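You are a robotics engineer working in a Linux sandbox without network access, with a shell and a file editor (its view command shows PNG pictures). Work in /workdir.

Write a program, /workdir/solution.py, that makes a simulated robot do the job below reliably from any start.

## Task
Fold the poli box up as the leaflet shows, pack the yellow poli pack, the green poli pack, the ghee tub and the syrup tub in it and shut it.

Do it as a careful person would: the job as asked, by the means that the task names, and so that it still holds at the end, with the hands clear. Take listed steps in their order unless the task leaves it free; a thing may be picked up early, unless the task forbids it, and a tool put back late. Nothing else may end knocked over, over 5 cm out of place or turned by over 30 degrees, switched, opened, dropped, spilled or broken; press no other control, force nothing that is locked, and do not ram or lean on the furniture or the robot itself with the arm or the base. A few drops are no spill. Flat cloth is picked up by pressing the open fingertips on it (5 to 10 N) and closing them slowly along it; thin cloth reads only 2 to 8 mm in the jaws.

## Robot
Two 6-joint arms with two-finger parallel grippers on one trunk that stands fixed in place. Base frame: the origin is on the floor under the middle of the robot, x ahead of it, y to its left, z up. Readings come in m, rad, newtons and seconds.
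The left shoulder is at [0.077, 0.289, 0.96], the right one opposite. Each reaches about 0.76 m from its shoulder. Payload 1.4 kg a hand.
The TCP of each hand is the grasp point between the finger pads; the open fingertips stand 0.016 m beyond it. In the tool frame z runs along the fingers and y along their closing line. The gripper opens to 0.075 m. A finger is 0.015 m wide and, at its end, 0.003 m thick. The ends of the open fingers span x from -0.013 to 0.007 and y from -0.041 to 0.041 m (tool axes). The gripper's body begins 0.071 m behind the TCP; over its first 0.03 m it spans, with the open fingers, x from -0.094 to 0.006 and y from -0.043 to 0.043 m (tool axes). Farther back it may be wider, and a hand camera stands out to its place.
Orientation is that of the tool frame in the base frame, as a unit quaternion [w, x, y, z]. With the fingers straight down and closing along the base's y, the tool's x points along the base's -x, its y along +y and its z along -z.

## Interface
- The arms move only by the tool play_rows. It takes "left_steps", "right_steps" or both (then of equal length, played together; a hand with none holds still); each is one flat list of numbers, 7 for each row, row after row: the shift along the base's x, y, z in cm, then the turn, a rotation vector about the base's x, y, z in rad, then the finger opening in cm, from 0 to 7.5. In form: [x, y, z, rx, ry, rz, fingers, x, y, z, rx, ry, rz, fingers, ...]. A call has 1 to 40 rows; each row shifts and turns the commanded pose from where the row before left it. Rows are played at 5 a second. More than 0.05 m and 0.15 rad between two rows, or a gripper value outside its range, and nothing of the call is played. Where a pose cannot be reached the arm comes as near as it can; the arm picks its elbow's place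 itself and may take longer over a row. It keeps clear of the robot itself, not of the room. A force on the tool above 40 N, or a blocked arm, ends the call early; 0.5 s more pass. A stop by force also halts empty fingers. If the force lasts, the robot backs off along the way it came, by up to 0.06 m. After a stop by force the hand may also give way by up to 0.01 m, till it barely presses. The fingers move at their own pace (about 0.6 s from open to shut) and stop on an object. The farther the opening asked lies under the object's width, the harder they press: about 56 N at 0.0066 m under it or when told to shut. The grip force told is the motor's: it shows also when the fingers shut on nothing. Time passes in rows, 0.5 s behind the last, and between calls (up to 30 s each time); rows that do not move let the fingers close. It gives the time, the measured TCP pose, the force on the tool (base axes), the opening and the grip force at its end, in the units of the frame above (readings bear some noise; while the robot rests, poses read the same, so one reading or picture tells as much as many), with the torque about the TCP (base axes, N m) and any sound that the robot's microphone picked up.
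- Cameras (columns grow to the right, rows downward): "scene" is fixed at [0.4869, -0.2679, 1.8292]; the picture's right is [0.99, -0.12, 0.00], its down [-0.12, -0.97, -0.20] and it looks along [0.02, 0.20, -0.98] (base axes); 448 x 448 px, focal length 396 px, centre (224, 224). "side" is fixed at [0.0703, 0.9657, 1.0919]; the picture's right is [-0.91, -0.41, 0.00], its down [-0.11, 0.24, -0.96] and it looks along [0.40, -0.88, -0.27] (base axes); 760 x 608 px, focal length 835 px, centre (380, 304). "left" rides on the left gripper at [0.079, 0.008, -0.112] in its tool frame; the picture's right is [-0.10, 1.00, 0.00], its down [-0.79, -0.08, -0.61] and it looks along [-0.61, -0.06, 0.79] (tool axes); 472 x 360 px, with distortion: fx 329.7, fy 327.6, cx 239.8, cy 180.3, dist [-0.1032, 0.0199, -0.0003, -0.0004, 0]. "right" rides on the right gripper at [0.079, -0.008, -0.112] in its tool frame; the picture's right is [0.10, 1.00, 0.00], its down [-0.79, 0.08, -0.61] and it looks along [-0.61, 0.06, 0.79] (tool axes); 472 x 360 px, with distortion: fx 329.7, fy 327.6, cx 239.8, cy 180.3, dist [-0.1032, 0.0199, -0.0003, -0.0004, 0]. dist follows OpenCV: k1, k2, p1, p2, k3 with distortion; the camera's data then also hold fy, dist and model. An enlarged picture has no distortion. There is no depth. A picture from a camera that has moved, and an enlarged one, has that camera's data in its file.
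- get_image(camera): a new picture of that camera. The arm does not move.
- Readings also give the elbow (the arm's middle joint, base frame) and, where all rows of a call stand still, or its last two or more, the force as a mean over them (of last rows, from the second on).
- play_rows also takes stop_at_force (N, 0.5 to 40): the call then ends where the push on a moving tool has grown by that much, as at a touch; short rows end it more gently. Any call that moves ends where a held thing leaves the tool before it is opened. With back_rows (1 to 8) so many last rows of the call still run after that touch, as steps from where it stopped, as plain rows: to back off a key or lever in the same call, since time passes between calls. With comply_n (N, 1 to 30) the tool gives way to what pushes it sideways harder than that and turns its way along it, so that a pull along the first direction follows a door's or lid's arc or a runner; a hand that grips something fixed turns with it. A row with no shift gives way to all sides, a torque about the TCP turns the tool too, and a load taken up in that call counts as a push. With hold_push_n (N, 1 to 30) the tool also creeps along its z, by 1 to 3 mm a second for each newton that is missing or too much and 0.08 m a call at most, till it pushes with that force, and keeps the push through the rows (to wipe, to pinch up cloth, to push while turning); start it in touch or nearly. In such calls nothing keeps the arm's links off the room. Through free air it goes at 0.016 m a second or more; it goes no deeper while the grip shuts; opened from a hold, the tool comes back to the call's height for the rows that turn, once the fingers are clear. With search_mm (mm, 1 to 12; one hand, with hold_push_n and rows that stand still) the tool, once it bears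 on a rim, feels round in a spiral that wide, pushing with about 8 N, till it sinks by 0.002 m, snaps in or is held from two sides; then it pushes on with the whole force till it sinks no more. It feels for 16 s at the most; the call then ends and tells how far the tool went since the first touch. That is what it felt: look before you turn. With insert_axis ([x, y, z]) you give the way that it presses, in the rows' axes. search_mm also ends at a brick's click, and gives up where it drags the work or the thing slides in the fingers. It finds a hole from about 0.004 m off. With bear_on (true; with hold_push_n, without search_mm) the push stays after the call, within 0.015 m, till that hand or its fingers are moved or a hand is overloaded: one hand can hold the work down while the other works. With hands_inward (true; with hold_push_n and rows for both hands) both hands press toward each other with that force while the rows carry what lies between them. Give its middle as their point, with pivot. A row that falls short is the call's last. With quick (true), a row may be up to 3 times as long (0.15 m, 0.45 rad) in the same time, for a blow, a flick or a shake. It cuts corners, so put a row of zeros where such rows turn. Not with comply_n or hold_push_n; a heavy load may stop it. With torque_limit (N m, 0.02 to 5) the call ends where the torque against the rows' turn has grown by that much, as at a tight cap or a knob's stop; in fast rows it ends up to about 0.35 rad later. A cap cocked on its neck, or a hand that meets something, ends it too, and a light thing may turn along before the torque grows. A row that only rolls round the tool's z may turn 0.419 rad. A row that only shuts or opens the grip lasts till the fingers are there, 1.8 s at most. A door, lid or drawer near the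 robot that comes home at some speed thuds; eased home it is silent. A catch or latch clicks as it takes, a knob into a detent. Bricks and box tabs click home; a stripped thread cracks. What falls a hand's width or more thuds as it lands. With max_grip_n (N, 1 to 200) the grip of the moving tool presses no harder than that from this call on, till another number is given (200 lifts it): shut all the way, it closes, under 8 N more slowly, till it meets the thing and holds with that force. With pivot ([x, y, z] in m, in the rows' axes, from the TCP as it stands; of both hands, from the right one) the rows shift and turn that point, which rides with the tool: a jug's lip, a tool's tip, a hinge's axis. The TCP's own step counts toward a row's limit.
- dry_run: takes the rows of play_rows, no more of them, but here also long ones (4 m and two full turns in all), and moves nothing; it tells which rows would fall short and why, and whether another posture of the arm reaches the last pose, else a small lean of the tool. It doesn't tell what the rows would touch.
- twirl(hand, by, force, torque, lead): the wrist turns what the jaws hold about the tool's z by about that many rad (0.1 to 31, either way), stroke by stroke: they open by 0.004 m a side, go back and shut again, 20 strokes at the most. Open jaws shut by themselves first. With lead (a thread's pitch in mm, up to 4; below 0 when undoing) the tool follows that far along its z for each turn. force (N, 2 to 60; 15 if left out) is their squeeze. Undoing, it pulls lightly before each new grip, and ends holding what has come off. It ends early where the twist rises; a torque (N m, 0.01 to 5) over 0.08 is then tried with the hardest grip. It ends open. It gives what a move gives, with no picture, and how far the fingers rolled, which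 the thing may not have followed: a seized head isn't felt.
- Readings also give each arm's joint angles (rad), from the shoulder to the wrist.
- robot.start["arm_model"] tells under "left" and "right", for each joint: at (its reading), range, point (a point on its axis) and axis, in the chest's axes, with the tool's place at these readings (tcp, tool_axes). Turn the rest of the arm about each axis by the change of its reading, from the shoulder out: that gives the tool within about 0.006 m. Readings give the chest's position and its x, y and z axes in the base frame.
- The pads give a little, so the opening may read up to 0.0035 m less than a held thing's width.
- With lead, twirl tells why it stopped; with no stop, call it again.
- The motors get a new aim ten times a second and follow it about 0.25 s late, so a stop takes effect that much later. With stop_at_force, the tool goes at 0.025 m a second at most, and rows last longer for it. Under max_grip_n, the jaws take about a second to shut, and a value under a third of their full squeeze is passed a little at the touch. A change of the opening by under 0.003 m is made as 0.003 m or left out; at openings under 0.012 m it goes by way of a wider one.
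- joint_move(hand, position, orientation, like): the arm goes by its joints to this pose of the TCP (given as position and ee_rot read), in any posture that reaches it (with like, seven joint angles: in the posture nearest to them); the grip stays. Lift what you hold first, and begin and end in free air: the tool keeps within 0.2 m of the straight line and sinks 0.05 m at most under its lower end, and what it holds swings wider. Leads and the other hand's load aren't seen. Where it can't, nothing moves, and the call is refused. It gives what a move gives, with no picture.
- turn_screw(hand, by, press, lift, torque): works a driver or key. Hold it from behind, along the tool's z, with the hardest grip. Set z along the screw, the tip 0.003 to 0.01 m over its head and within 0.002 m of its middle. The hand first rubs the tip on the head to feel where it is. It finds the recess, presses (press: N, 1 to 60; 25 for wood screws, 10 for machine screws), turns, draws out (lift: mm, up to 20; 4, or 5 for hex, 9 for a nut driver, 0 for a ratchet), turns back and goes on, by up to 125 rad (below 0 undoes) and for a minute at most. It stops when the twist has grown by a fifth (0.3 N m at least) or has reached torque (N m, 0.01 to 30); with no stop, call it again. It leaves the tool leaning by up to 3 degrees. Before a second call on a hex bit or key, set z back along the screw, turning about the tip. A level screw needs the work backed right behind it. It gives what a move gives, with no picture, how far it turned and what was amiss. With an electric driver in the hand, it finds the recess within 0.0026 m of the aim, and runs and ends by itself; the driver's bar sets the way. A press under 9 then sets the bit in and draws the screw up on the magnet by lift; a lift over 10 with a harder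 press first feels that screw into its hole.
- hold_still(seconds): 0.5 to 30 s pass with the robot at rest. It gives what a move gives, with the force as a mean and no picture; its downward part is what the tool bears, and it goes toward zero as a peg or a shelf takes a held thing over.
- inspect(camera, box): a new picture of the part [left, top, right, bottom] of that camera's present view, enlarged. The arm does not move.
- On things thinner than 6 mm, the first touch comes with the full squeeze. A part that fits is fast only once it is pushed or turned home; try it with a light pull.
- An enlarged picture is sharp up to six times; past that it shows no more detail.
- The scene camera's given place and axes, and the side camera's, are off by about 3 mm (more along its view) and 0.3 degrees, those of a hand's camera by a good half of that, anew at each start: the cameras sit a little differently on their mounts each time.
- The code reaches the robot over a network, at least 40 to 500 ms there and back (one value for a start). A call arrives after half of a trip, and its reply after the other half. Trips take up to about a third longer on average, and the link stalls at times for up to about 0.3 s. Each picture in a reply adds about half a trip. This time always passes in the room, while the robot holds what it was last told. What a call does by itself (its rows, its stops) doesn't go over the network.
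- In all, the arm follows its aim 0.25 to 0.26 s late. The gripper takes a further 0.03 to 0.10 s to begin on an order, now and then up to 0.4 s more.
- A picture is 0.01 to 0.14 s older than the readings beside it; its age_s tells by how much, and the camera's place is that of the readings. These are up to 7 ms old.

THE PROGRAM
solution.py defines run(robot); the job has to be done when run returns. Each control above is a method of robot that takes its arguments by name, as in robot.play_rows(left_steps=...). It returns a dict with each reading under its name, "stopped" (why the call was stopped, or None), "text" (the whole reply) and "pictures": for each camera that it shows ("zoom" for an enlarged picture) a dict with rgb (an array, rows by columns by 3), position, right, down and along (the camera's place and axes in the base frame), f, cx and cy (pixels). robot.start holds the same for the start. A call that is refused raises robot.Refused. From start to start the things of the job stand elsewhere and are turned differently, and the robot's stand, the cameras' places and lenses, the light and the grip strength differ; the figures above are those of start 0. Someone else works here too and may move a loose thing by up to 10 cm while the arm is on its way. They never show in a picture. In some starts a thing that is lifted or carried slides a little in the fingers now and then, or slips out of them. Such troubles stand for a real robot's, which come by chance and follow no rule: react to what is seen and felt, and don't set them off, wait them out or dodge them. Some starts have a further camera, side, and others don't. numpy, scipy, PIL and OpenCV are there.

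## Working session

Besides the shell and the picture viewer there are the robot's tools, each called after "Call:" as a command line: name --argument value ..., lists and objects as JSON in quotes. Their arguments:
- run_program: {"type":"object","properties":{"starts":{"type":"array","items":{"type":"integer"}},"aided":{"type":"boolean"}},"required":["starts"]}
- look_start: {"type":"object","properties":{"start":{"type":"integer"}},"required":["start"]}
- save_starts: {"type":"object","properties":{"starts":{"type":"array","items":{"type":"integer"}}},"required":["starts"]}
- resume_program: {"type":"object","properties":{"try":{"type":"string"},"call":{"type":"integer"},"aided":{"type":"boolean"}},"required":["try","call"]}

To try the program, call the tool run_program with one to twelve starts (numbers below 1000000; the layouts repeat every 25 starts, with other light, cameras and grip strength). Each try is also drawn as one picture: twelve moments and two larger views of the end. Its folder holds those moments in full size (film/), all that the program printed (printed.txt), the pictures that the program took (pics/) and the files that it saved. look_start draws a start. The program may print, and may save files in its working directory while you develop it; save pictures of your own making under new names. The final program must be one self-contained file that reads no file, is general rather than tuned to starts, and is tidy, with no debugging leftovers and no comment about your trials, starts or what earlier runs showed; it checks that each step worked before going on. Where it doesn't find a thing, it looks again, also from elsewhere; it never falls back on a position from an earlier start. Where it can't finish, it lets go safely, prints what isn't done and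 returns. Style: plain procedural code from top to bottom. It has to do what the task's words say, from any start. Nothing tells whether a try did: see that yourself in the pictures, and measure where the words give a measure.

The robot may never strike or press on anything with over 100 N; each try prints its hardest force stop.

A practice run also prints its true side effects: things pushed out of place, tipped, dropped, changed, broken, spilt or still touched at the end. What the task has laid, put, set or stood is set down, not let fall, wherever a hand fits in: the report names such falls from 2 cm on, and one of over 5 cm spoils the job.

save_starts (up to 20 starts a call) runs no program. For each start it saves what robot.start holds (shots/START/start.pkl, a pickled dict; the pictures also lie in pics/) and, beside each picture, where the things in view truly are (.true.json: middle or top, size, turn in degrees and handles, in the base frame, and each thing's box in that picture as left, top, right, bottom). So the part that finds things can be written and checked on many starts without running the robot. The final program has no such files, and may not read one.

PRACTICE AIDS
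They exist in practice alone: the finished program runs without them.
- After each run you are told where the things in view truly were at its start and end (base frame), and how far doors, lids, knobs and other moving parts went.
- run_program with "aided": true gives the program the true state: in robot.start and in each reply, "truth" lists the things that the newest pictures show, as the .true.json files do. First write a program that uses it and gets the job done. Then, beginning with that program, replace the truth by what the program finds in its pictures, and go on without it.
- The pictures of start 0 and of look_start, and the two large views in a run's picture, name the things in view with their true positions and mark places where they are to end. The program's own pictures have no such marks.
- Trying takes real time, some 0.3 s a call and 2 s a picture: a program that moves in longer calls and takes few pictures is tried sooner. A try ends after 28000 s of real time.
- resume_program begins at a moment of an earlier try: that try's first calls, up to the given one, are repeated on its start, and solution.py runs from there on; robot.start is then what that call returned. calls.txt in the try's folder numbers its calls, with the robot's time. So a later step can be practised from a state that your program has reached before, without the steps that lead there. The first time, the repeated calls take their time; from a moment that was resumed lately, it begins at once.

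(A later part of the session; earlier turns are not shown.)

Call:
run_program --starts '[148,149,150,151,152,153,154,155,156,157,158,159]' --aided true

```text
start 148: the program ran to its end; ended at 1805 s after 497 calls; force stops 0; side effects: none; picture: runs/119_start148/film.png
truly, at the start (base frame, m): poli box middle [0.305, 0.173, 0.741], turned 67.0 degrees; poli pack middle [0.678, -0.068, 0.757], turned -133.0 degrees; poli box inside top [0.303, 0.174, 0.743], turned 67.0 degrees; poli pack middle [0.619, -0.013, 0.757], turned -133.0 degrees; ghee tub middle [0.587, 0.077, 0.759], turned -133.0 degrees; syrup tub middle [0.526, 0.011, 0.759], turned -133.0 degrees; poli box right side middle [0.351, 0.279, 0.741], turned to 0.0 degrees (shut 90.0, open 0.0); poli box front wall middle [0.416, 0.125, 0.741], turned to -0.0 degrees (shut 90.0, open 0.0); poli box right front ear middle [0.463, 0.231, 0.741], turned to -0.0 degrees (shut 90.0, open 0.0); poli box wall top middle [0.441, 0.114, 0.741], turned to -0.0 degrees (shut 90.0, open 0.0); poli box back wall middle [0.194, 0.221, 0.741], turned to -0.0 degrees (shut 90.0, open 0.0); poli box right back ear middle [0.24, 0.327, 0.741], turned to 0.0 degrees (shut 90.0, open 0.0); poli box left side middle [0.259, 0.067, 0.741], turned to 0.0 degrees (shut 90.0, open 0.0); poli box inner wall middle [0.465, 0.104, 0.741], turned to 0.0 degrees (shut 90.0, open 0.0); poli box left front ear middle [0.371, 0.018, 0.741], turned to -0.0 degrees (shut 90.0, open 0.0); poli box left back ear middle [0.149, 0.115, 0.741], turned to 0.0 degrees (shut 90.0, open 0.0)
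truly, at the end (base frame, m): poli box middle [0.391, 0.123, 0.741], turned 145.0 degrees; poli pack middle [0.414, 0.163, 0.756], turned -35.0 degrees; poli box inside top [0.39, 0.121, 0.743], turned 145.0 degrees; poli pack middle [0.386, 0.113, 0.756], turned -35.0 degrees; ghee tub middle [0.388, 0.057, 0.758], turned 85.0 degrees; syrup tub middle [0.326, 0.094, 0.758], turned -5.0 degrees
truly, parts that move: poli box right side turns from 90 (shut) to 0 (open) degrees: 0 at the start, 0 to 160 on the way, 89.6 at the end; poli box front wall turns from 90 (shut) to 0 (open) degrees: -0 at the start, -1.8 to 90.5 on the way, 89.4 at the end; poli box right front ear turns from 90 (shut) to 0 (open) degrees: -0 at the start, -76.1 to 157.7 on the way, 89.6 at the end; poli box wall top turns from 90 (shut) to 0 (open) degrees: -0 at the start, -0.2 to 93.3 on the way, 90.4 at the end; poli box back wall turns from 90 (shut) to 0 (open) degrees: -0 at the start, -2.3 to 90.5 on the way, 87.5 at the end; poli box right back ear turns from 90 (shut) to 0 (open) degrees: 0 at the start, -76.1 to 155.5 on the way, 89.4 at the end; poli box left side turns from 90 (shut) to 0 (open) degrees: 0 at the start, 0 to 160.3 on the way, 90.4 at the end; poli box inner wall turns from 90 (shut) to 0 (open) degrees: 0 at the start, 0 to 109.9 on the way, 88.8 at the end

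start 149: the program ran to its end; ended at 1928 s after 554 calls; force stops 0; side effects: none; picture: runs/119_start149/film.png
truly, at the start (base frame, m): poli box middle [0.255, 0.182, 0.741], turned 34.0 degrees; poli pack middle [0.585, 0.006, 0.757], turned -49.0 degrees; poli box inside top [0.254, 0.183, 0.743], turned 34.0 degrees; poli pack middle [0.524, -0.046, 0.757], turned -49.0 degrees; ghee tub middle [0.43, -0.068, 0.759], turned -49.0 degrees; syrup tub middle [0.489, -0.136, 0.759], turned -49.0 degrees; poli box right side middle [0.351, 0.247, 0.741], turned to 0.0 degrees (shut 90.0, open 0.0); poli box right front ear middle [0.42, 0.146, 0.741], turned to -0.0 degrees (shut 90.0, open 0.0); poli box front wall middle [0.324, 0.082, 0.741], turned to -0.0 degrees (shut 90.0, open 0.0); poli box wall top middle [0.339, 0.06, 0.741], turned to -0.0 degrees (shut 90.0, open 0.0); poli box right back ear middle [0.283, 0.346, 0.741], turned to 0.0 degrees (shut 90.0, open 0.0); poli box left front ear middle [0.229, 0.016, 0.741], turned to -0.0 degrees (shut 90.0, open 0.0); poli box inner wall middle [0.354, 0.037, 0.741], turned to 0.0 degrees (shut 90.0, open 0.0); poli box back wall middle [0.187, 0.282, 0.741], turned to -0.0 degrees (shut 90.0, open 0.0); poli box left side middle [0.16, 0.117, 0.741], turned to 0.0 degrees (shut 90.0, open 0.0); order tray middle [0.52, -0.05, 0.746], turned -49.0 degrees
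truly, at the end (base frame, m): poli box middle [0.332, 0.13, 0.741], turned 163.0 degrees; poli pack middle [0.344, 0.172, 0.756], turned 163.0 degrees; poli box inside top [0.331, 0.128, 0.743], turned 163.0 degrees; poli pack middle [0.321, 0.119, 0.756], turned 163.0 degrees; ghee tub middle [0.351, 0.057, 0.758], turned -136.0 degrees; syrup tub middle [0.282, 0.078, 0.758], turned -47.0 degrees
truly, parts that move: poli box right side turns from 90 (shut) to 0 (open) degrees: 0 at the start, 0 to 160.3 on the way, 89.5 at the end; poli box right front ear turns from 90 (shut) to 0 (open) degrees: -0 at the start, -76.8 to 157.7 on the way, 89.6 at the end; poli box front wall turns from 90 (shut) to 0 (open) degrees: -0 at the start, -1.6 to 90.5 on the way, 89.4 at the end; poli box wall top turns from 90 (shut) to 0 (open) degrees: -0 at the start, -0.1 to 88.9 on the way, 88.5 at the end; poli box right back ear turns from 90 (shut) to 0 (open) degrees: 0 at the start, -76.8 to 142.5 on the way, 89.4 at the end; poli box left front ear turns from 90 (shut) to 0 (open) degrees: -0 at the start, -21.7 to 157.6 on the way, 89.6 at the end; poli box inner wall turns from 90 (shut) to 0 (open) degrees: 0 at the start, 0 to 111.2 on the way, 90.6 at the end; poli box back wall turns from 90 (shut) to 0 (open) degrees: -0 at the start, -2.5 to 90.5 on the way, 88 at the end

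start 150: the program ran to its end; ended at 1528 s after 442 calls; force stops 0; side effects: none; picture: runs/119_start150/film.png
truly, at the start (base frame, m): poli box middle [0.373, 0.09, 0.741], turned 49.0 degrees; poli pack middle [0.678, -0.099, 0.757], turned -55.0 degrees; poli box inside top [0.372, 0.091, 0.743], turned 49.0 degrees; poli pack middle [0.612, -0.145, 0.757], turned -55.0 degrees; ghee tub middle [0.516, -0.156, 0.759], turned -55.0 degrees; syrup tub middle [0.568, -0.23, 0.759], turned -55.0 degrees; poli box left side middle [0.297, 0.003, 0.741], turned to 0.0 degrees (shut 90.0, open 0.0); poli box left back ear middle [0.207, 0.082, 0.741], turned to 0.0 degrees (shut 90.0, open 0.0); poli box left front ear middle [0.39, -0.077, 0.741], turned to -0.0 degrees (shut 90.0, open 0.0); poli box back wall middle [0.282, 0.17, 0.741], turned to -0.0 degrees (shut 90.0, open 0.0); poli box left lid wing middle [0.123, 0.168, 0.741], turned to 0.0 degrees (shut 90.0, open 0.0); poli box front wall middle [0.464, 0.011, 0.741], turned to -0.0 degrees (shut 90.0, open 0.0); poli box lid middle [0.195, 0.245, 0.741], turned to 0.0 degrees (shut 90.0, open 0.0); poli box right side middle [0.449, 0.178, 0.741], turned to 0.0 degrees (shut 90.0, open 0.0); poli box right back ear middle [0.358, 0.256, 0.741], turned to 0.0 degrees (shut 90.0, open 0.0); poli box wall top middle [0.485, -0.007, 0.741], turned to -0.0 degrees (shut 90.0, open 0.0)
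truly, at the end (base frame, m): poli box middle [0.342, 0.082, 0.741], turned -111.0 degrees; poli pack middle [0.668, -0.09, 0.757], turned -55.0 degrees; poli box inside top [0.343, 0.082, 0.743], turned -111.0 degrees; poli pack middle [0.602, -0.136, 0.757], turned -56.0 degrees; ghee tub middle [0.506, -0.147, 0.759], turned -56.0 degrees; syrup tub middle [0.557, -0.22, 0.759], turned -56.0 degrees
truly, parts that move: poli box left side turns from 90 (shut) to 0 (open) degrees: 0 at the start, 0 to 160.5 on the way, 90.4 at the end; poli box left back ear turns from 90 (shut) to 0 (open) degrees: 0 at the start, -77.5 to 152.8 on the way, 89.3 at the end; poli box left front ear turns from 90 (shut) to 0 (open) degrees: -0 at the start, -77.5 to 157.8 on the way, 89.6 at the end; poli box back wall turns from 90 (shut) to 0 (open) degrees: -0 at the start, -4.5 to 90.5 on the way, 33.4 at the end; poli box left lid wing turns from 90 (shut) to 0 (open) degrees: 0 at the start, -0.2 to 159.2 on the way, 93 at the end; poli box front wall turns from 90 (shut) to 0 (open) degrees: -0 at the start, -2.3 to 90.5 on the way, 89.4 at the end; poli box lid turns from 90 (shut) to 0 (open) degrees: 0 at the start, -0.3 to 16 on the way, 12.5 at the end; poli box right side turns from 90 (shut) to 0 (open) degrees: 0 at the start, 0 to 160.2 on the way, 91 at the end

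start 151: the program ran to its end; ended at 1545 s after 426 calls; force stops 3, the hardest at 40 N; side effects: none; picture: runs/119_start151/film.png
truly, at the start (base frame, m): poli box middle [0.407, 0.157, 0.741], turned 7.0 degrees; poli pack middle [0.328, -0.183, 0.757], turned 98.0 degrees; poli box inside top [0.407, 0.159, 0.743], turned 7.0 degrees; poli pack middle [0.407, -0.172, 0.757], turned 98.0 degrees; ghee tub middle [0.498, -0.205, 0.759], turned 98.0 degrees; syrup tub middle [0.485, -0.116, 0.759], turned 98.0 degrees; order tray middle [0.412, -0.171, 0.746], turned 98.0 degrees; poli box left side middle [0.292, 0.143, 0.741], turned to 0.0 degrees (shut 90.0, open 0.0); poli box left front ear middle [0.308, 0.021, 0.741], turned to -0.0 degrees (shut 90.0, open 0.0); poli box left back ear middle [0.277, 0.262, 0.741], turned to 0.0 degrees (shut 90.0, open 0.0); poli box front wall middle [0.422, 0.038, 0.741], turned to -0.0 degrees (shut 90.0, open 0.0); poli box inner wall middle [0.429, -0.016, 0.741], turned to 0.0 degrees (shut 90.0, open 0.0); poli box back wall middle [0.392, 0.277, 0.741], turned to -0.0 degrees (shut 90.0, open 0.0); poli box wall top middle [0.426, 0.01, 0.741], turned to -0.0 degrees (shut 90.0, open 0.0); poli box right side middle [0.522, 0.172, 0.741], turned to 0.0 degrees (shut 90.0, open 0.0); poli box right front ear middle [0.537, 0.05, 0.741], turned to -0.0 degrees (shut 90.0, open 0.0)
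truly, at the end (base frame, m): poli box middle [0.356, 0.098, 0.741], turned 28.0 degrees; poli pack middle [0.334, -0.184, 0.757], turned 99.0 degrees; poli box inside top [0.355, 0.1, 0.743], turned 28.0 degrees; poli pack middle [0.413, -0.173, 0.757], turned 99.0 degrees; ghee tub middle [0.503, -0.204, 0.759], turned 99.0 degrees; syrup tub middle [0.489, -0.116, 0.759], turned 99.0 degrees
truly, parts that move: poli box left side turns from 90 (shut) to 0 (open) degrees: 0 at the start, 0 to 147.2 on the way, 88.2 at the end; poli box left front ear turns from 90 (shut) to 0 (open) degrees: -0 at the start, -30.5 to 157.9 on the way, 89.4 at the end; poli box left back ear turns from 90 (shut) to 0 (open) degrees: 0 at the start, -27.8 to 157.5 on the way, 90.8 at the end; poli box front wall turns from 90 (shut) to 0 (open) degrees: -0 at the start, -0.6 to 91.1 on the way, 51 at the end; poli box inner wall turns from 90 (shut) to 0 (open) degrees: 0 at the start, 0 to 123.7 on the way, 70.6 at the end; poli box back wall turns from 90 (shut) to 0 (open) degrees: -0 at the start, -6.4 to 0.6 on the way, 0.3 at the end; poli box wall top turns from 90 (shut) to 0 (open) degrees: -0 at the start, -0.2 to 99.2 on the way, 31.5 at the end; poli box right side turns from 90 (shut) to 0 (open) degrees: 0 at the start, 0 to 145.4 on the way, 87.1 at the end

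start 152: the program ran to its end; ended at 1843 s after 530 calls; force stops 0; side effects: none; picture: runs/119_start152/film.png
truly, at the start (base frame, m): poli box middle [0.31, 0.237, 0.741], turned 46.0 degrees; poli pack middle [0.545, 0.028, 0.757], turned -34.0 degrees; poli box inside top [0.309, 0.238, 0.743], turned 46.0 degrees; poli pack middle [0.5, -0.038, 0.757], turned -34.0 degrees; ghee tub middle [0.415, -0.083, 0.759], turned -34.0 degrees; syrup tub middle [0.49, -0.134, 0.759], turned -34.0 degrees; poli box left side middle [0.23, 0.154, 0.741], turned to 0.0 degrees (shut 90.0, open 0.0); poli box left front ear middle [0.319, 0.069, 0.741], turned to -0.0 degrees (shut 90.0, open 0.0); poli box front wall middle [0.398, 0.153, 0.741], turned to -0.0 degrees (shut 90.0, open 0.0); poli box wall top middle [0.417, 0.134, 0.741], turned to -0.0 degrees (shut 90.0, open 0.0); poli box inner wall middle [0.437, 0.116, 0.741], turned to 0.0 degrees (shut 90.0, open 0.0); poli box back wall middle [0.223, 0.321, 0.741], turned to -0.0 degrees (shut 90.0, open 0.0); poli box right side middle [0.391, 0.321, 0.741], turned to 0.0 degrees (shut 90.0, open 0.0); poli box right front ear middle [0.479, 0.236, 0.741], turned to -0.0 degrees (shut 90.0, open 0.0); poli box right back ear middle [0.304, 0.404, 0.741], turned to 0.0 degrees (shut 90.0, open 0.0); order tray middle [0.497, -0.042, 0.746], turned -34.0 degrees
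truly, at the end (base frame, m): poli box middle [0.362, 0.195, 0.741], turned 166.0 degrees; poli pack middle [0.382, 0.234, 0.756], turned 165.0 degrees; poli box inside top [0.362, 0.193, 0.743], turned 166.0 degrees; poli pack middle [0.354, 0.181, 0.756], turned 166.0 degrees; ghee tub middle [0.379, 0.121, 0.758], turned -15.0 degrees; syrup tub middle [0.311, 0.14, 0.758], turned -15.0 degrees
truly, parts that move: poli box left side turns from 90 (shut) to 0 (open) degrees: 0 at the start, 0 to 159.7 on the way, 89.6 at the end; poli box left front ear turns from 90 (shut) to 0 (open) degrees: -0 at the start, -75 to 157.6 on the way, 89.6 at the end; poli box front wall turns from 90 (shut) to 0 (open) degrees: -0 at the start, -0.1 to 90.6 on the way, 89.4 at the end; poli box wall top turns from 90 (shut) to 0 (open) degrees: -0 at the start, -0.2 to 89.4 on the way, 89 at the end; poli box inner wall turns from 90 (shut) to 0 (open) degrees: 0 at the start, 0 to 109.3 on the way, 90.1 at the end; poli box back wall turns from 90 (shut) to 0 (open) degrees: -0 at the start, -3.3 to 90.5 on the way, 87.5 at the end; poli box right side turns from 90 (shut) to 0 (open) degrees: 0 at the start, 0 to 159.7 on the way, 89.6 at the end; poli box right front ear turns from 90 (shut) to 0 (open) degrees: -0 at the start, -75.1 to 153.6 on the way, 89.6 at the end

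start 153: the program ran to its end; ended at 2167 s after 667 calls; force stops 0; side effects: none; picture: runs/119_start153/film.png
truly, at the start (base frame, m): poli box middle [0.401, 0.271, 0.741], turned 36.0 degrees; poli pack middle [0.54, -0.074, 0.757], turned 122.0 degrees; poli box inside top [0.4, 0.273, 0.743], turned 36.0 degrees; poli pack middle [0.607, -0.032, 0.757], turned 122.0 degrees; ghee tub middle [0.703, -0.024, 0.759], turned 122.0 degrees; syrup tub middle [0.655, 0.052, 0.759], turned 122.0 degrees; poli box left side middle [0.308, 0.203, 0.741], turned to 0.0 degrees (shut 90.0, open 0.0); poli box left front ear middle [0.38, 0.104, 0.741], turned to -0.0 degrees (shut 90.0, open 0.0); poli box left back ear middle [0.237, 0.3, 0.741], turned to 0.0 degrees (shut 90.0, open 0.0); poli box front wall middle [0.472, 0.174, 0.741], turned to -0.0 degrees (shut 90.0, open 0.0); poli box back wall middle [0.329, 0.368, 0.741], turned to -0.0 degrees (shut 90.0, open 0.0); poli box wall top middle [0.489, 0.152, 0.741], turned to -0.0 degrees (shut 90.0, open 0.0); poli box inner wall middle [0.505, 0.13, 0.741], turned to 0.0 degrees (shut 90.0, open 0.0); poli box right side middle [0.494, 0.34, 0.741], turned to 0.0 degrees (shut 90.0, open 0.0); poli box right front ear middle [0.567, 0.241, 0.741], turned to -0.0 degrees (shut 90.0, open 0.0); poli box right back ear middle [0.423, 0.436, 0.741], turned to 0.0 degrees (shut 90.0, open 0.0)
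truly, at the end (base frame, m): poli box middle [0.447, 0.166, 0.741], turned 147.0 degrees; poli pack middle [0.475, 0.203, 0.756], turned 148.0 degrees; poli box inside top [0.446, 0.165, 0.743], turned 147.0 degrees; poli pack middle [0.447, 0.152, 0.756], turned 148.0 degrees; ghee tub middle [0.439, 0.095, 0.758], turned -33.0 degrees; syrup tub middle [0.383, 0.138, 0.758], turned -33.0 degrees
truly, parts that move: poli box left side turns from 90 (shut) to 0 (open) degrees: 0 at the start, 0 to 160.4 on the way, 90.1 at the end; poli box left front ear turns from 90 (shut) to 0 (open) degrees: -0 at the start, -77.3 to 154 on the way, 89.6 at the end; poli box left back ear turns from 90 (shut) to 0 (open) degrees: 0 at the start, -77.2 to 156.9 on the way, 89.6 at the end; poli box front wall turns from 90 (shut) to 0 (open) degrees: -0 at the start, -5.5 to 90.9 on the way, 89.4 at the end; poli box back wall turns from 90 (shut) to 0 (open) degrees: -0 at the start, -2.5 to 90.5 on the way, 87.5 at the end; poli box wall top turns from 90 (shut) to 0 (open) degrees: -0 at the start, -0.2 to 92.1 on the way, 91.1 at the end; poli box inner wall turns from 90 (shut) to 0 (open) degrees: 0 at the start, 0 to 109.1 on the way, 88 at the end; poli box right side turns from 90 (shut) to 0 (open) degrees: 0 at the start, 0 to 160.2 on the way, 90.4 at the end

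start 154: the program ran to its end; ended at 1945 s after 577 calls; force stops 1, the hardest at 40 N; side effects: none; picture: runs/119_start154/film.png
truly, at the start (base frame, m): poli box middle [0.493, 0.247, 0.741], turned 14.0 degrees; poli pack middle [0.355, -0.195, 0.757], turned -178.0 degrees; poli box inside top [0.493, 0.249, 0.743], turned 14.0 degrees; poli pack middle [0.353, -0.115, 0.757], turned -178.0 degrees; ghee tub middle [0.396, -0.029, 0.759], turned -178.0 degrees; syrup tub middle [0.306, -0.031, 0.759], turned -178.0 degrees; order tray middle [0.353, -0.11, 0.746], turned -178.0 degrees; poli box left side middle [0.381, 0.218, 0.741], turned to 0.0 degrees (shut 90.0, open 0.0); poli box left front ear middle [0.412, 0.1, 0.741], turned to -0.0 degrees (shut 90.0, open 0.0); poli box left back ear middle [0.351, 0.335, 0.741], turned to 0.0 degrees (shut 90.0, open 0.0); poli box inner wall middle [0.537, 0.077, 0.741], turned to 0.0 degrees (shut 90.0, open 0.0); poli box front wall middle [0.523, 0.13, 0.741], turned to -0.0 degrees (shut 90.0, open 0.0); poli box wall top middle [0.53, 0.103, 0.741], turned to -0.0 degrees (shut 90.0, open 0.0); poli box back wall middle [0.463, 0.364, 0.741], turned to -0.0 degrees (shut 90.0, open 0.0); poli box left lid wing middle [0.331, 0.452, 0.741], turned to 0.0 degrees (shut 90.0, open 0.0); poli box right side middle [0.605, 0.276, 0.741], turned to 0.0 degrees (shut 90.0, open 0.0)
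truly, at the end (base frame, m): poli box middle [0.349, 0.22, 0.741], turned -176.0 degrees; poli pack middle [0.405, 0.213, 0.756], turned 95.0 degrees; poli box inside top [0.349, 0.219, 0.743], turned -176.0 degrees; poli pack middle [0.348, 0.211, 0.756], turned 93.0 degrees; ghee tub middle [0.307, 0.169, 0.759], turned -85.0 degrees; syrup tub middle [0.301, 0.24, 0.758], turned -86.0 degrees
truly, parts that move: poli box left side turns from 90 (shut) to 0 (open) degrees: 0 at the start, 0 to 159.1 on the way, 90.2 at the end; poli box left front ear turns from 90 (shut) to 0 (open) degrees: -0 at the start, -73 to 157.4 on the way, 89.6 at the end; poli box left back ear turns from 90 (shut) to 0 (open) degrees: 0 at the start, -72.9 to 158 on the way, 89.4 at the end; poli box inner wall turns from 90 (shut) to 0 (open) degrees: 0 at the start, 0 to 111.5 on the way, 90.5 at the end; poli box front wall turns from 90 (shut) to 0 (open) degrees: -0 at the start, -12.8 to 90.6 on the way, 89.4 at the end; poli box wall top turns from 90 (shut) to 0 (open) degrees: -0 at the start, -0.3 to 96.2 on the way, 88.8 at the end; poli box back wall turns from 90 (shut) to 0 (open) degrees: -0 at the start, -2.4 to 90.5 on the way, 87.5 at the end; poli box left lid wing turns from 90 (shut) to 0 (open) degrees: 0 at the start, 0 to 152.4 on the way, 88.4 at the end

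start 155: the program ran to its end; ended at 1972 s after 558 calls; force stops 0; side effects: none; picture: runs/119_start155/film.png
truly, at the start (base frame, m): poli box middle [0.313, 0.165, 0.741], turned 52.0 degrees; poli pack middle [0.691, 0.083, 0.757], turned -48.0 degrees; poli box inside top [0.311, 0.166, 0.743], turned 52.0 degrees; poli pack middle [0.631, 0.03, 0.757], turned -48.0 degrees; ghee tub middle [0.538, 0.007, 0.759], turned -48.0 degrees; syrup tub middle [0.598, -0.06, 0.759], turned -48.0 degrees; poli box left front ear middle [0.339, -0.001, 0.741], turned to -0.0 degrees (shut 90.0, open 0.0); poli box left side middle [0.242, 0.074, 0.741], turned to 0.0 degrees (shut 90.0, open 0.0); poli box back wall middle [0.217, 0.239, 0.741], turned to -0.0 degrees (shut 90.0, open 0.0); poli box right side middle [0.383, 0.257, 0.741], turned to 0.0 degrees (shut 90.0, open 0.0); poli box front wall middle [0.408, 0.092, 0.741], turned to -0.0 degrees (shut 90.0, open 0.0); poli box left back ear middle [0.147, 0.147, 0.741], turned to 0.0 degrees (shut 90.0, open 0.0); poli box inner wall middle [0.451, 0.058, 0.741], turned to 0.0 degrees (shut 90.0, open 0.0); poli box wall top middle [0.43, 0.075, 0.741], turned to -0.0 degrees (shut 90.0, open 0.0); poli box right back ear middle [0.288, 0.33, 0.741], turned to 0.0 degrees (shut 90.0, open 0.0); poli box right front ear middle [0.48, 0.182, 0.741], turned to -0.0 degrees (shut 90.0, open 0.0)
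truly, at the end (base frame, m): poli box middle [0.347, 0.282, 0.741], turned -159.0 degrees; poli pack middle [0.332, 0.319, 0.756], turned -160.0 degrees; poli box inside top [0.348, 0.28, 0.743], turned -159.0 degrees; poli pack middle [0.351, 0.267, 0.756], turned -160.0 degrees; ghee tub middle [0.407, 0.231, 0.758], turned -98.0 degrees; syrup tub middle [0.338, 0.21, 0.758], turned 50.0 degrees
truly, parts that move: poli box left front ear turns from 90 (shut) to 0 (open) degrees: -0 at the start, -77.2 to 157.8 on the way, 89.6 at the end; poli box left side turns from 90 (shut) to 0 (open) degrees: 0 at the start, 0 to 160.4 on the way, 90.3 at the end; poli box back wall turns from 90 (shut) to 0 (open) degrees: -0 at the start, -2.6 to 90.5 on the way, 87.5 at the end; poli box right side turns from 90 (shut) to 0 (open) degrees: 0 at the start, 0 to 160.2 on the way, 89.7 at the end; poli box front wall turns from 90 (shut) to 0 (open) degrees: -0 at the start, -3.8 to 90.6 on the way, 89.4 at the end; poli box left back ear turns from 90 (shut) to 0 (open) degrees: 0 at the start, -77.2 to 157.3 on the way, 89.9 at the end; poli box inner wall turns from 90 (shut) to 0 (open) degrees: 0 at the start, 0 to 107.7 on the way, 89 at the end; poli box wall top turns from 90 (shut) to 0 (open) degrees: -0 at the start, -0.2 to 95 on the way, 90.2 at the end

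start 156: the program ran to its end; ended at 1874 s after 517 calls; force stops 0; side effects: none; picture: runs/119_start156/film.png
truly, at the start (base frame, m): poli box middle [0.398, 0.191, 0.741], turned 31.0 degrees; poli pack middle [0.706, 0.018, 0.757], turned -38.0 degrees; poli box inside top [0.398, 0.192, 0.743], turned 31.0 degrees; poli pack middle [0.657, -0.045, 0.757], turned -38.0 degrees; ghee tub middle [0.57, -0.085, 0.759], turned -38.0 degrees; syrup tub middle [0.641, -0.14, 0.759], turned -38.0 degrees; poli box left side middle [0.3, 0.131, 0.741], turned to 0.0 degrees (shut 90.0, open 0.0); poli box back wall middle [0.336, 0.294, 0.741], turned to -0.0 degrees (shut 90.0, open 0.0); poli box left back ear middle [0.237, 0.234, 0.741], turned to 0.0 degrees (shut 90.0, open 0.0); poli box right side middle [0.497, 0.251, 0.741], turned to 0.0 degrees (shut 90.0, open 0.0); poli box front wall middle [0.461, 0.088, 0.741], turned to -0.0 degrees (shut 90.0, open 0.0); poli box right back ear middle [0.435, 0.354, 0.741], turned to 0.0 degrees (shut 90.0, open 0.0); poli box left front ear middle [0.363, 0.026, 0.741], turned to -0.0 degrees (shut 90.0, open 0.0); poli box lid middle [0.276, 0.393, 0.741], turned to 0.0 degrees (shut 90.0, open 0.0); poli box wall top middle [0.475, 0.064, 0.741], turned to -0.0 degrees (shut 90.0, open 0.0); poli box left lid wing middle [0.184, 0.341, 0.741], turned to 0.0 degrees (shut 90.0, open 0.0)
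truly, at the end (base frame, m): poli box middle [0.349, 0.132, 0.741], turned 178.0 degrees; poli pack middle [0.363, 0.177, 0.756], turned -2.0 degrees; poli box inside top [0.349, 0.13, 0.743], turned 178.0 degrees; poli pack middle [0.358, 0.12, 0.756], turned 178.0 degrees; ghee tub middle [0.387, 0.065, 0.758], turned -63.0 degrees; syrup tub middle [0.313, 0.076, 0.758], turned 58.0 degrees
truly, parts that move: poli box left side turns from 90 (shut) to 0 (open) degrees: 0 at the start, 0 to 152.9 on the way, 89.8 at the end; poli box back wall turns from 90 (shut) to 0 (open) degrees: -0 at the start, -2.3 to 90.5 on the way, 87.5 at the end; poli box left back ear turns from 90 (shut) to 0 (open) degrees: 0 at the start, -53 to 157.2 on the way, 89.4 at the end; poli box right side turns from 90 (shut) to 0 (open) degrees: 0 at the start, 0 to 159.6 on the way, 89.7 at the end; poli box front wall turns from 90 (shut) to 0 (open) degrees: -0 at the start, -3.5 to 90.6 on the way, 89.4 at the end; poli box right back ear turns from 90 (shut) to 0 (open) degrees: 0 at the start, -74.5 to 156.4 on the way, 89.4 at the end; poli box left front ear turns from 90 (shut) to 0 (open) degrees: -0 at the start, -46.7 to 157.8 on the way, 89.6 at the end; poli box lid turns from 90 (shut) to 0 (open) degrees: 0 at the start, -0.3 to 94.6 on the way, 94.6 at the end

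start 157: the program ran to its end; ended at 1745 s after 555 calls; force stops 0; side effects: none; picture: runs/119_start157/film.png
truly, at the start (base frame, m): poli box middle [0.359, -0.152, 0.741], turned 3.0 degrees; poli pack middle [0.31, -0.517, 0.757], turned 92.0 degrees; poli box inside top [0.359, -0.15, 0.743], turned 3.0 degrees; poli pack middle [0.39, -0.514, 0.757], turned 92.0 degrees; ghee tub middle [0.477, -0.556, 0.759], turned 92.0 degrees; syrup tub middle [0.474, -0.466, 0.759], turned 92.0 degrees; poli box left back ear middle [0.237, -0.038, 0.741], turned to 0.0 degrees (shut 90.0, open 0.0); poli box back wall middle [0.352, -0.031, 0.741], turned to -0.0 degrees (shut 90.0, open 0.0); poli box left lid wing middle [0.24, 0.081, 0.741], turned to 0.0 degrees (shut 90.0, open 0.0); poli box lid middle [0.346, 0.084, 0.741], turned to 0.0 degrees (shut 90.0, open 0.0); poli box left side middle [0.244, -0.158, 0.741], turned to 0.0 degrees (shut 90.0, open 0.0); poli box right back ear middle [0.468, -0.025, 0.741], turned to 0.0 degrees (shut 90.0, open 0.0); poli box right lid wing middle [0.451, 0.093, 0.741], turned to 0.0 degrees (shut 90.0, open 0.0); poli box lid flap middle [0.34, 0.195, 0.741], turned to 0.0 degrees (shut 90.0, open 0.0); order tray middle [0.395, -0.514, 0.746], turned 92.0 degrees; poli box right side middle [0.475, -0.145, 0.741], turned to 0.0 degrees (shut 90.0, open 0.0)
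truly, at the end (base frame, m): poli box middle [0.326, -0.214, 0.741], turned 2.0 degrees; poli pack middle [0.384, -0.201, 0.756], turned 88.0 degrees; poli box inside top [0.326, -0.212, 0.743], turned 2.0 degrees; poli pack middle [0.324, -0.203, 0.756], turned 92.0 degrees; ghee tub middle [0.275, -0.229, 0.758], turned -89.0 degrees; syrup tub middle [0.27, -0.158, 0.758], turned -89.0 degrees
truly, parts that move: poli box left back ear turns from 90 (shut) to 0 (open) degrees: 0 at the start, -27.9 to 157.3 on the way, 89.7 at the end; poli box back wall turns from 90 (shut) to 0 (open) degrees: -0 at the start, -2.3 to 90.5 on the way, 90.1 at the end; poli box left lid wing turns from 90 (shut) to 0 (open) degrees: 0 at the start, 0 to 158.4 on the way, 88.5 at the end; poli box lid turns from 90 (shut) to 0 (open) degrees: 0 at the start, -1.2 to 91.9 on the way, 91.9 at the end; poli box left side turns from 90 (shut) to 0 (open) degrees: 0 at the start, 0 to 146.4 on the way, 89.4 at the end; poli box right back ear turns from 90 (shut) to 0 (open) degrees: 0 at the start, -75.5 to 158.1 on the way, 90 at the end; poli box right lid wing turns from 90 (shut) to 0 (open) degrees: 0 at the start, 0 to 160.1 on the way, 88 at the end; poli box lid flap turns from 90 (shut) to 0 (open) degrees: 0 at the start, -18.4 to 130.1 on the way, 88.3 at the end

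start 158: the program ran to its end; ended at 1501 s after 430 calls; force stops 0; side effects: none; picture: runs/119_start158/film.png
truly, at the start (base frame, m): poli box middle [0.391, -0.105, 0.741], turned -19.0 degrees; poli pack middle [0.526, -0.355, 0.757], turned -3.0 degrees; poli box inside top [0.391, -0.103, 0.743], turned -19.0 degrees; poli pack middle [0.521, -0.435, 0.757], turned -3.0 degrees; ghee tub middle [0.471, -0.517, 0.759], turned -3.0 degrees; syrup tub middle [0.561, -0.523, 0.759], turned -3.0 degrees; poli box left side middle [0.281, -0.068, 0.741], turned to 0.0 degrees (shut 90.0, open 0.0); poli box left back ear middle [0.32, 0.046, 0.741], turned to 0.0 degrees (shut 90.0, open 0.0); poli box left front ear middle [0.242, -0.184, 0.741], turned to -0.0 degrees (shut 90.0, open 0.0); poli box back wall middle [0.429, 0.01, 0.741], turned to -0.0 degrees (shut 90.0, open 0.0); poli box front wall middle [0.352, -0.219, 0.741], turned to -0.0 degrees (shut 90.0, open 0.0); poli box left lid wing middle [0.367, 0.156, 0.741], turned to 0.0 degrees (shut 90.0, open 0.0); poli box wall top middle [0.343, -0.245, 0.741], turned to -0.0 degrees (shut 90.0, open 0.0); poli box inner wall middle [0.335, -0.27, 0.741], turned to 0.0 degrees (shut 90.0, open 0.0); poli box lid middle [0.466, 0.119, 0.741], turned to 0.0 degrees (shut 90.0, open 0.0); poli box right side middle [0.5, -0.142, 0.741], turned to 0.0 degrees (shut 90.0, open 0.0)
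truly, at the end (base frame, m): poli box middle [0.437, 0.248, 0.741], turned 146.0 degrees; poli pack middle [0.458, 0.284, 0.756], turned 147.0 degrees; poli box inside top [0.436, 0.247, 0.743], turned 146.0 degrees; poli pack middle [0.439, 0.23, 0.756], turned 146.0 degrees; ghee tub middle [0.433, 0.172, 0.758], turned -5.0 degrees; syrup tub middle [0.372, 0.209, 0.758], turned -124.0 degrees
truly, parts that move: poli box left side turns from 90 (shut) to 0 (open) degrees: 0 at the start, 0 to 154.3 on the way, 91.2 at the end; poli box left back ear turns from 90 (shut) to 0 (open) degrees: 0 at the start, -52 to 157.3 on the way, 89.5 at the end; poli box left front ear turns from 90 (shut) to 0 (open) degrees: -0 at the start, -57.8 to 157 on the way, 89.6 at the end; poli box back wall turns from 90 (shut) to 0 (open) degrees: -0 at the start, -2.4 to 90.5 on the way, 87.5 at the end; poli box front wall turns from 90 (shut) to 0 (open) degrees: -0 at the start, -0.4 to 90.5 on the way, 89.4 at the end; poli box left lid wing turns from 90 (shut) to 0 (open) degrees: 0 at the start, -0.1 to 155 on the way, 90.8 at the end; poli box wall top turns from 90 (shut) to 0 (open) degrees: -0 at the start, -0.2 to 89 on the way, 88.6 at the end; poli box inner wall turns from 90 (shut) to 0 (open) degrees: 0 at the start, 0 to 110.6 on the way, 90.6 at the end

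start 159: the program ran to its end; ended at 1870 s after 572 calls; force stops 1, the hardest at 40 N; side effects: none; picture: runs/119_start159/film.png
truly, at the start (base frame, m): poli box middle [0.43, 0.156, 0.741], turned 48.0 degrees; poli pack middle [0.731, -0.012, 0.757], turned -39.0 degrees; poli box inside top [0.429, 0.157, 0.743], turned 48.0 degrees; poli pack middle [0.681, -0.075, 0.757], turned -39.0 degrees; ghee tub middle [0.593, -0.113, 0.759], turned -39.0 degrees; syrup tub middle [0.663, -0.169, 0.759], turned -39.0 degrees; poli box back wall middle [0.341, 0.237, 0.741], turned to -0.0 degrees (shut 90.0, open 0.0); poli box left back ear middle [0.263, 0.152, 0.741], turned to 0.0 degrees (shut 90.0, open 0.0); poli box left side middle [0.352, 0.071, 0.741], turned to 0.0 degrees (shut 90.0, open 0.0); poli box right back ear middle [0.419, 0.322, 0.741], turned to 0.0 degrees (shut 90.0, open 0.0); poli box lid middle [0.255, 0.315, 0.741], turned to 0.0 degrees (shut 90.0, open 0.0); poli box right side middle [0.508, 0.242, 0.741], turned to 0.0 degrees (shut 90.0, open 0.0); poli box left lid wing middle [0.182, 0.239, 0.741], turned to 0.0 degrees (shut 90.0, open 0.0); poli box right lid wing middle [0.324, 0.396, 0.741], turned to 0.0 degrees (shut 90.0, open 0.0); poli box front wall middle [0.519, 0.075, 0.741], turned to -0.0 degrees (shut 90.0, open 0.0); poli box left front ear middle [0.443, -0.012, 0.741], turned to -0.0 degrees (shut 90.0, open 0.0)
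truly, at the end (base frame, m): poli box middle [0.355, 0.186, 0.741], turned 177.0 degrees; poli pack middle [0.356, 0.229, 0.756], turned 176.0 degrees; poli box inside top [0.355, 0.184, 0.743], turned 177.0 degrees; poli pack middle [0.353, 0.172, 0.756], turned -4.0 degrees; ghee tub middle [0.389, 0.117, 0.758], turned -93.0 degrees; syrup tub middle [0.316, 0.122, 0.758], turned -94.0 degrees
truly, parts that move: poli box back wall turns from 90 (shut) to 0 (open) degrees: -0 at the start, -2.3 to 90.5 on the way, 87.5 at the end; poli box left back ear turns from 90 (shut) to 0 (open) degrees: 0 at the start, -28.5 to 157.3 on the way, 89.5 at the end; poli box left side turns from 90 (shut) to 0 (open) degrees: 0 at the start, 0 to 146.9 on the way, 91.2 at the end; poli box right back ear turns from 90 (shut) to 0 (open) degrees: 0 at the start, -76.1 to 156.6 on the way, 89.5 at the end; poli box lid turns from 90 (shut) to 0 (open) degrees: 0 at the start, -0.7 to 94.5 on the way, 94.5 at the end; poli box right side turns from 90 (shut) to 0 (open) degrees: 0 at the start, 0 to 160 on the way, 91.4 at the end; poli box left lid wing turns from 90 (shut) to 0 (open) degrees: 0 at the start, -0.2 to 158.6 on the way, 92.4 at the end; poli box right lid wing turns from 90 (shut) to 0 (open) degrees: 0 at the start, -0.1 to 156.1 on the way, 91.1 at the end
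```

```bash
cd /workdir; tmp/SUM runs/119_start*; echo; tmp/L runs/119_start150/log.txt | grep -v 'hardest press' | tail -42 | cut -c1-200
```

```text
119_start148:  lift2 roll5 pinc1 roll1 pres1 pinc1 push1 roll2 pinc1 pack4 shut1   BW=87 L=96 LLW=93 RLW=92 LF=87
119_start149:  lift3 roll5 pinc1 roll1 pres1 pinc1 push1 roll2 pinc1 pack4 shut1   BW=88 L=95 LLW=94 RLW=91 LF=87
119_start150:  1 Stopped, as the yellow poli pack is not ; 6 there is no way to slide the tray; lift2 roll6 pinc1 roll1 pres1 pinc1 push1 roll2 pinc1   BW=33 L=14 LLW=92 RLW=92 LF=59
119_start151:  1 (left hand): 40 N ; 2 (right hand): 40 N ; 1 Stopped, as the front wall's tabs are no; lift3 roll5 pinc1 roll9  
119_start152:  lift3 roll4 pinc1 roll1 pres1 pinc1 push1 roll2 pinc1 pack4 shut1   BW=87 L=96 LLW=93 RLW=92 LF=87
119_start153:  1 there is no room for it; lift3 roll6 pinc1 roll1 pres1 pinc1 push1 roll2 pinc1 pack4 shut1   BW=87 L=95 LLW=91 RLW=93 LF=87
119_start154:  1 (left hand): 40 N ; lift4 roll5 pinc1 roll1 pres1 pinc1 push1 roll3 pinc1 pack4 shut1   BW=87 L=94 LLW=89 RLW=93 LF=86
119_start155:  lift2 roll5 pinc1 roll1 pres1 pinc1 push1 roll2 pinc1 pack4 shut1   BW=87 L=96 LLW=93 RLW=93 LF=87
119_start156:  lift2 roll4 pinc1 roll1 pres1 pinc1 push1 roll2 pinc1 pack4 shut1   BW=87 L=96 LLW=93 RLW=93 LF=87
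119_start157:  lift2 roll5 pinc1 roll1 pres1 pinc1 push1 roll2 pinc1 pack4 shut1   BW=89 L=94 LLW=92 RLW=93 LF=87
119_start158:  lift3 roll4 pinc1 roll1 pres1 pinc1 push1 roll2 pinc1 pack4 shut1   BW=87 L=96 LLW=90 RLW=93 LF=87
119_start159:  1 (right hand): 40 N ; lift3 roll5 pinc1 roll1 pres1 pinc1 push1 roll2 pinc1 pack4 shut1   BW=87 L=96 LLW=92 RLW=93 LF=87

 slide tray [679, -282, 104] -> None
setback: there is no way to slide the tray
 see tray #400 q1.00 d[0, 0, 0]
 see box #401 q0.95 d[0, 0, 0] err[0, 2, -1] 
 see YPP #402 q1.00 d[0, 1, 0] err[-1, 4, 0]
 see tray #403 q1.00 d[0, 0, 0]
 see YPP #404 q1.00 d[1, -1, 0] err[0, 3, 0]
 slide box [342, 84, -112] -> [342, 84, -112]
 slide tray [679, -282, 104] -> None
setback: there is no way to slide the tray
 see tray #405 q1.00 d[0, -1, 0]
 see box #406 q0.95 d[0, 0, 0] err[0, 3, -1] 
 see YPP #407 q1.00 d[0, 0, 0] err[0, 3, 0]
 see tray #408 q1.00 d[0, 1, 0]
 see YPP #409 q1.00 d[0, 0, 0] err[0, 3, 0]
 slide box [342, 85, -112] -> [342, 85, -112]
 slide tray [679, -282, 104] -> None
setback: there is no way to slide the tray
 see tray #410 q1.00 d[0, 0, 0]
 see box #411 q0.95 d[0, 0, 0] err[0, 3, -1] 
 see YPP #412 q1.00 d[0, -1, 0] err[0, 3, 0]
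 see tray #413 q1.00 d[0, 0, 0]
 see YPP #414 q1.00 d[0, 0, 0] err[0, 3, 0]
 slide box [342, 85, -112] -> [342, 85, -112]
 slide tray [679, -282, 104] -> None
setback: there is no way to slide the tray
 see tray #415 q1.00 d[0, 0, 0]
 see box #416 q0.94 d[0, 0, 0] err[0, 2, -1] 
 see YPP #417 q1.00 d[0, 0, 0] err[0, 3, 0]
 see tray #418 q1.00 d[0, 0, 0]
 see YPP #419 q1.00 d[0, 0, 0] err[0, 3, 0]
 slide box [342, 84, -112] -> [342, 84, -112]
 slide tray [679, -282, 104] -> None
setback: there is no way to slide the tray
 see tray #420 q1.00 d[0, -1, 0]
 see box #421 q0.95 d[0, 0, 0] err[0, 3, -1] 
 see YPP #422 q1.00 d[0, 1, 0] err[-1, 3, 0]
Stopped, as the yellow poli pack is not packed - not done: pack the goods, shut the box
 slide tray [679, -282, 104] -> [599, -142, 34]
 see tray #432 q1.00 d[2, -3, 1]
 see tray #442 q0.87 d[2, 3, 1]
END 442 real 1372 LS=90 RS=90 LFE=90 RFE=90 LBE=88 RBE=88 FW=90 WT=90 IW=90 BW=33 L=14 LLW=92 RLW=92 LF=59
```

```bash
cd /workdir; cat dev/57_lid.py dev/70_run.py
```

```text
def lid_state(total):
    """How the back wall and the lid share a push that brings the lid to this angle from the table."""
    wall, lid = S["angles"]["back wall"], S["angles"]["lid"]
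    first = min(1.0, (total - wall - lid) / (90 - wall + 11 + 0.6 * lid))
    return {"back wall": wall + (90 - wall) * first, "lid": total - wall - (90 - wall) * first}


def on_lid(x, length, state):
    """A point on the outside of the lid, so far from its crease, and the way in which it is pushed shut."""
    R, t = panel_frames({**S["angles"], **state})["lid"]
    return R @ [x, 144.6 + length, 0] + t, R[:, 2]


def lid_stroke(x, axes, totals):
    """The shut fingers take the lid by its end and push it over."""
    def pose(total, share, off=0.0):
        length = np.interp(total, (90, 150), (195, 120)) if total > 90 else 223
        point, normal = on_lid(x, length, lid_state(total))
        tip = point + axes[:, 2] * 28 * (total <= 90) + EY * (5 + off)
        return tool(tip, axes, 0, force=normal * share * TORQUE * 180 / length)

    rest = S["angles"]["back wall"] + S["angles"]["lid"]
    return [pose(totals[0], 0, 25)] + [pose(a, 0.8) for a in totals[1:]], [pose(a, 0.3) for a in totals[-2:3:-1]] + [pose(65, 0, 30)]


def lid_job(end=130):
    totals = np.linspace(S["angles"]["back wall"] + S["angles"]["lid"], end, 9)
    works = []
    for x in (-50, 0, 50):
        for roll in range(0, 360, 45):
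            for lean in (-30, 0, 30):
                for tilt in (0, 20):
                    strokes = lid_stroke(x, turn(EX, -tilt) @ turn(EY, lean) @ turn(EZ, roll) @ DOWN, totals)
                    works += [(abs(lean) / 6 + abs(x) / 25 + tilt / 10, hand, strokes[0], strokes) for hand in HANDS]
    states = [lid_state(a) for a in totals]
    places = [(abs(x) / 30, x, y) for x in (-40, 0, 40) for y in (-50, -30, -10)]
    return works, sweeping(states, ("lid", "lid flap")), holds_at(places, 12), sweeping(states), *states[::2]


def roll_stroke(name, tip, way, flip, end, yielding={}):
    """The fingers take a panel and turn it about its crease; the panels that bear it give way to the angles given."""
    rest, last = S["angles"][name], springs_back_to(end)

    def state(angle, share):
        return {name: angle, **{k: S["angles"][k] + (v - S["angles"][k]) * share for k, v in yielding.items()}}

    def pose(angle, share=0.0, opening=0.0, back=0.0):
        return pinching(name, tip, way, flip, opening, back, **state(angle, share))

    fold, back = np.linspace((rest, 0), (end, 1), 13)[1:], np.linspace((end, 1), (last, 0), 7)[1:]
    strokes = ([pose(rest, 0, 45, 40), pose(rest, 0, 45), pose(rest)], [pose(*a) for a in fold], [pose(*a) for a in back],
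               [pose(last, 0, 25), pose(last, 0, 25, 40)])
    return strokes, strokes[0][:2] + strokes[1][1::2] + strokes[3][1:], [state(*a) for a in [(rest, 0)] * 2 + [*fold[1::2], (last, 0)]]


def base_places():
    return [(0, x, y) for x in (-50, 0, 50) for y in (-55, -20, 20)]


def wing_job(name, end=164):
    sx, works = np.sign(PANELS[name][1][0]), []
    for lean in (6, 12, 18):
        strokes, keys, states = roll_stroke(name, (sx * 119, 294), -90 - sx * lean, -sx, end)
        works += [(abs(lean - 12) / 3, hand, keys, strokes) for hand in HANDS]
    return works, sweeping(states, (name, "lid"), ("lid flap",)), holds_at(base_places(), 10), sweeping(states), *states[::3]


def flap_job(end=124):
    works = []
    for x in (-40, 0, 40):
        for flip in (-1, 1):
            for lean in (-30, -15, 0, 15, 30):
                strokes, keys, states = roll_stroke("lid flap", (x, 344), lean - 90, flip, end, {"back wall": S["angles"]["back wall"] - 15})
                works += [(abs(lean) / 6 + abs(x) / 25, hand, keys, strokes) for hand in HANDS]
    return works, sweeping(states, ("lid flap", "lid")), holds_at(base_places(), 10), sweeping(states), *states[::3]


def push_lid(hand, strokes, hold):
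    push, back = strokes
    take_hold(hold)
    travel(hand, push[0], 110)
    work(hand, push[1:] + back, hold, 10)


def fold_lid():
    for name in handiest(["back wall"], 14, None):
        attempt(lambda: tilt_job(name, 70), pinch_and_turn, {name: 22.0, "lid": 0.0})
    for name in handiest(["back wall"], 32, None):
        attempt(lid_job, push_lid, {name: 40.0, "lid": 16.0}, 42)
    for name in handiest(WINGS, 89, wing_job):
        attempt(lambda: wing_job(name), roll_and_hold, {name: 93.0, "lid flap": -7.0})
    for name in handiest(["lid flap"], 55, None):
        attempt(flap_job, pinch_and_turn, {name: 64.0}, 44)


# ---------------------------------------------------------------- the job

def survey():
    """Find the blank, the tray, the goods and what else is on the table, and calibrate the arms and cameras."""
    first = camera_of(S["robot"].start["pictures"]["scene"])
    cams = [dict(first, hidden=robot_mask(first))]
    S["flat edges"], S["edges"] = flat_edges(), box_edges()
    retract()
    for _ in range(4):
        S["scene"] = scene_picture()
        cams.append(S["scene"])
        S["box"] = find_blank(corrected(S["scene"]), TABLE)[0]
        read_room(cams)
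        try:
            if calibrate(scene_picture(surroundings("box", 0.01))):
                break
        except Setback as reason:
            print("setback:", reason)
            let_go()
        cams = []
    else:
        raise Trouble("the flat blank cannot be measured")
    inward, along_table = np.r_[S["inward"], 0], np.r_[cross(EZ, S["inward"]), 0]
    past_tray = look_over(S["tray"] + 0.2 * along_table * np.sign((S["tray"] - S["box"]) @ along_table), (0.36, 0.5), 3)
    read_room([corrected(cam) for cam in cams], past_tray, look_over(S["box"] + 0.26 * inward, (0.45, 0.55), 3))
    look_at("tray")
    S["home"] = S["tray"]
    cam = corrected(scene_picture(surroundings("tray", 0.01)))
    for name in GOODS:
        S["goods"][name] = S["tray"] + [0, 0, 0.004, 0]
        if not measure(name, cam, 0.13, 90):
            look_at(name)


STEPS = {"look round": survey, "fold up the sides": fold_sides, "fold in the ears": fold_ears, "lock the front wall": fold_front,
         "fold the lid": fold_lid, "pack the goods": pack_goods, "shut the box": shut_box}


def run(robot):
    begin(robot)
    left = list(STEPS)
    try:
        while left:
            STEPS[left[0]]()
            left.pop(0)
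    except (Trouble, Setback, robot.Refused) as reason:
        print("Stopped, as", reason, "- not done:", ", ".join(left))
    try:
        let_go()
        if "home" in S:
            tray_home()
    except (Trouble, Setback, robot.Refused) as reason:
        print("Not tidied up:", reason)
```

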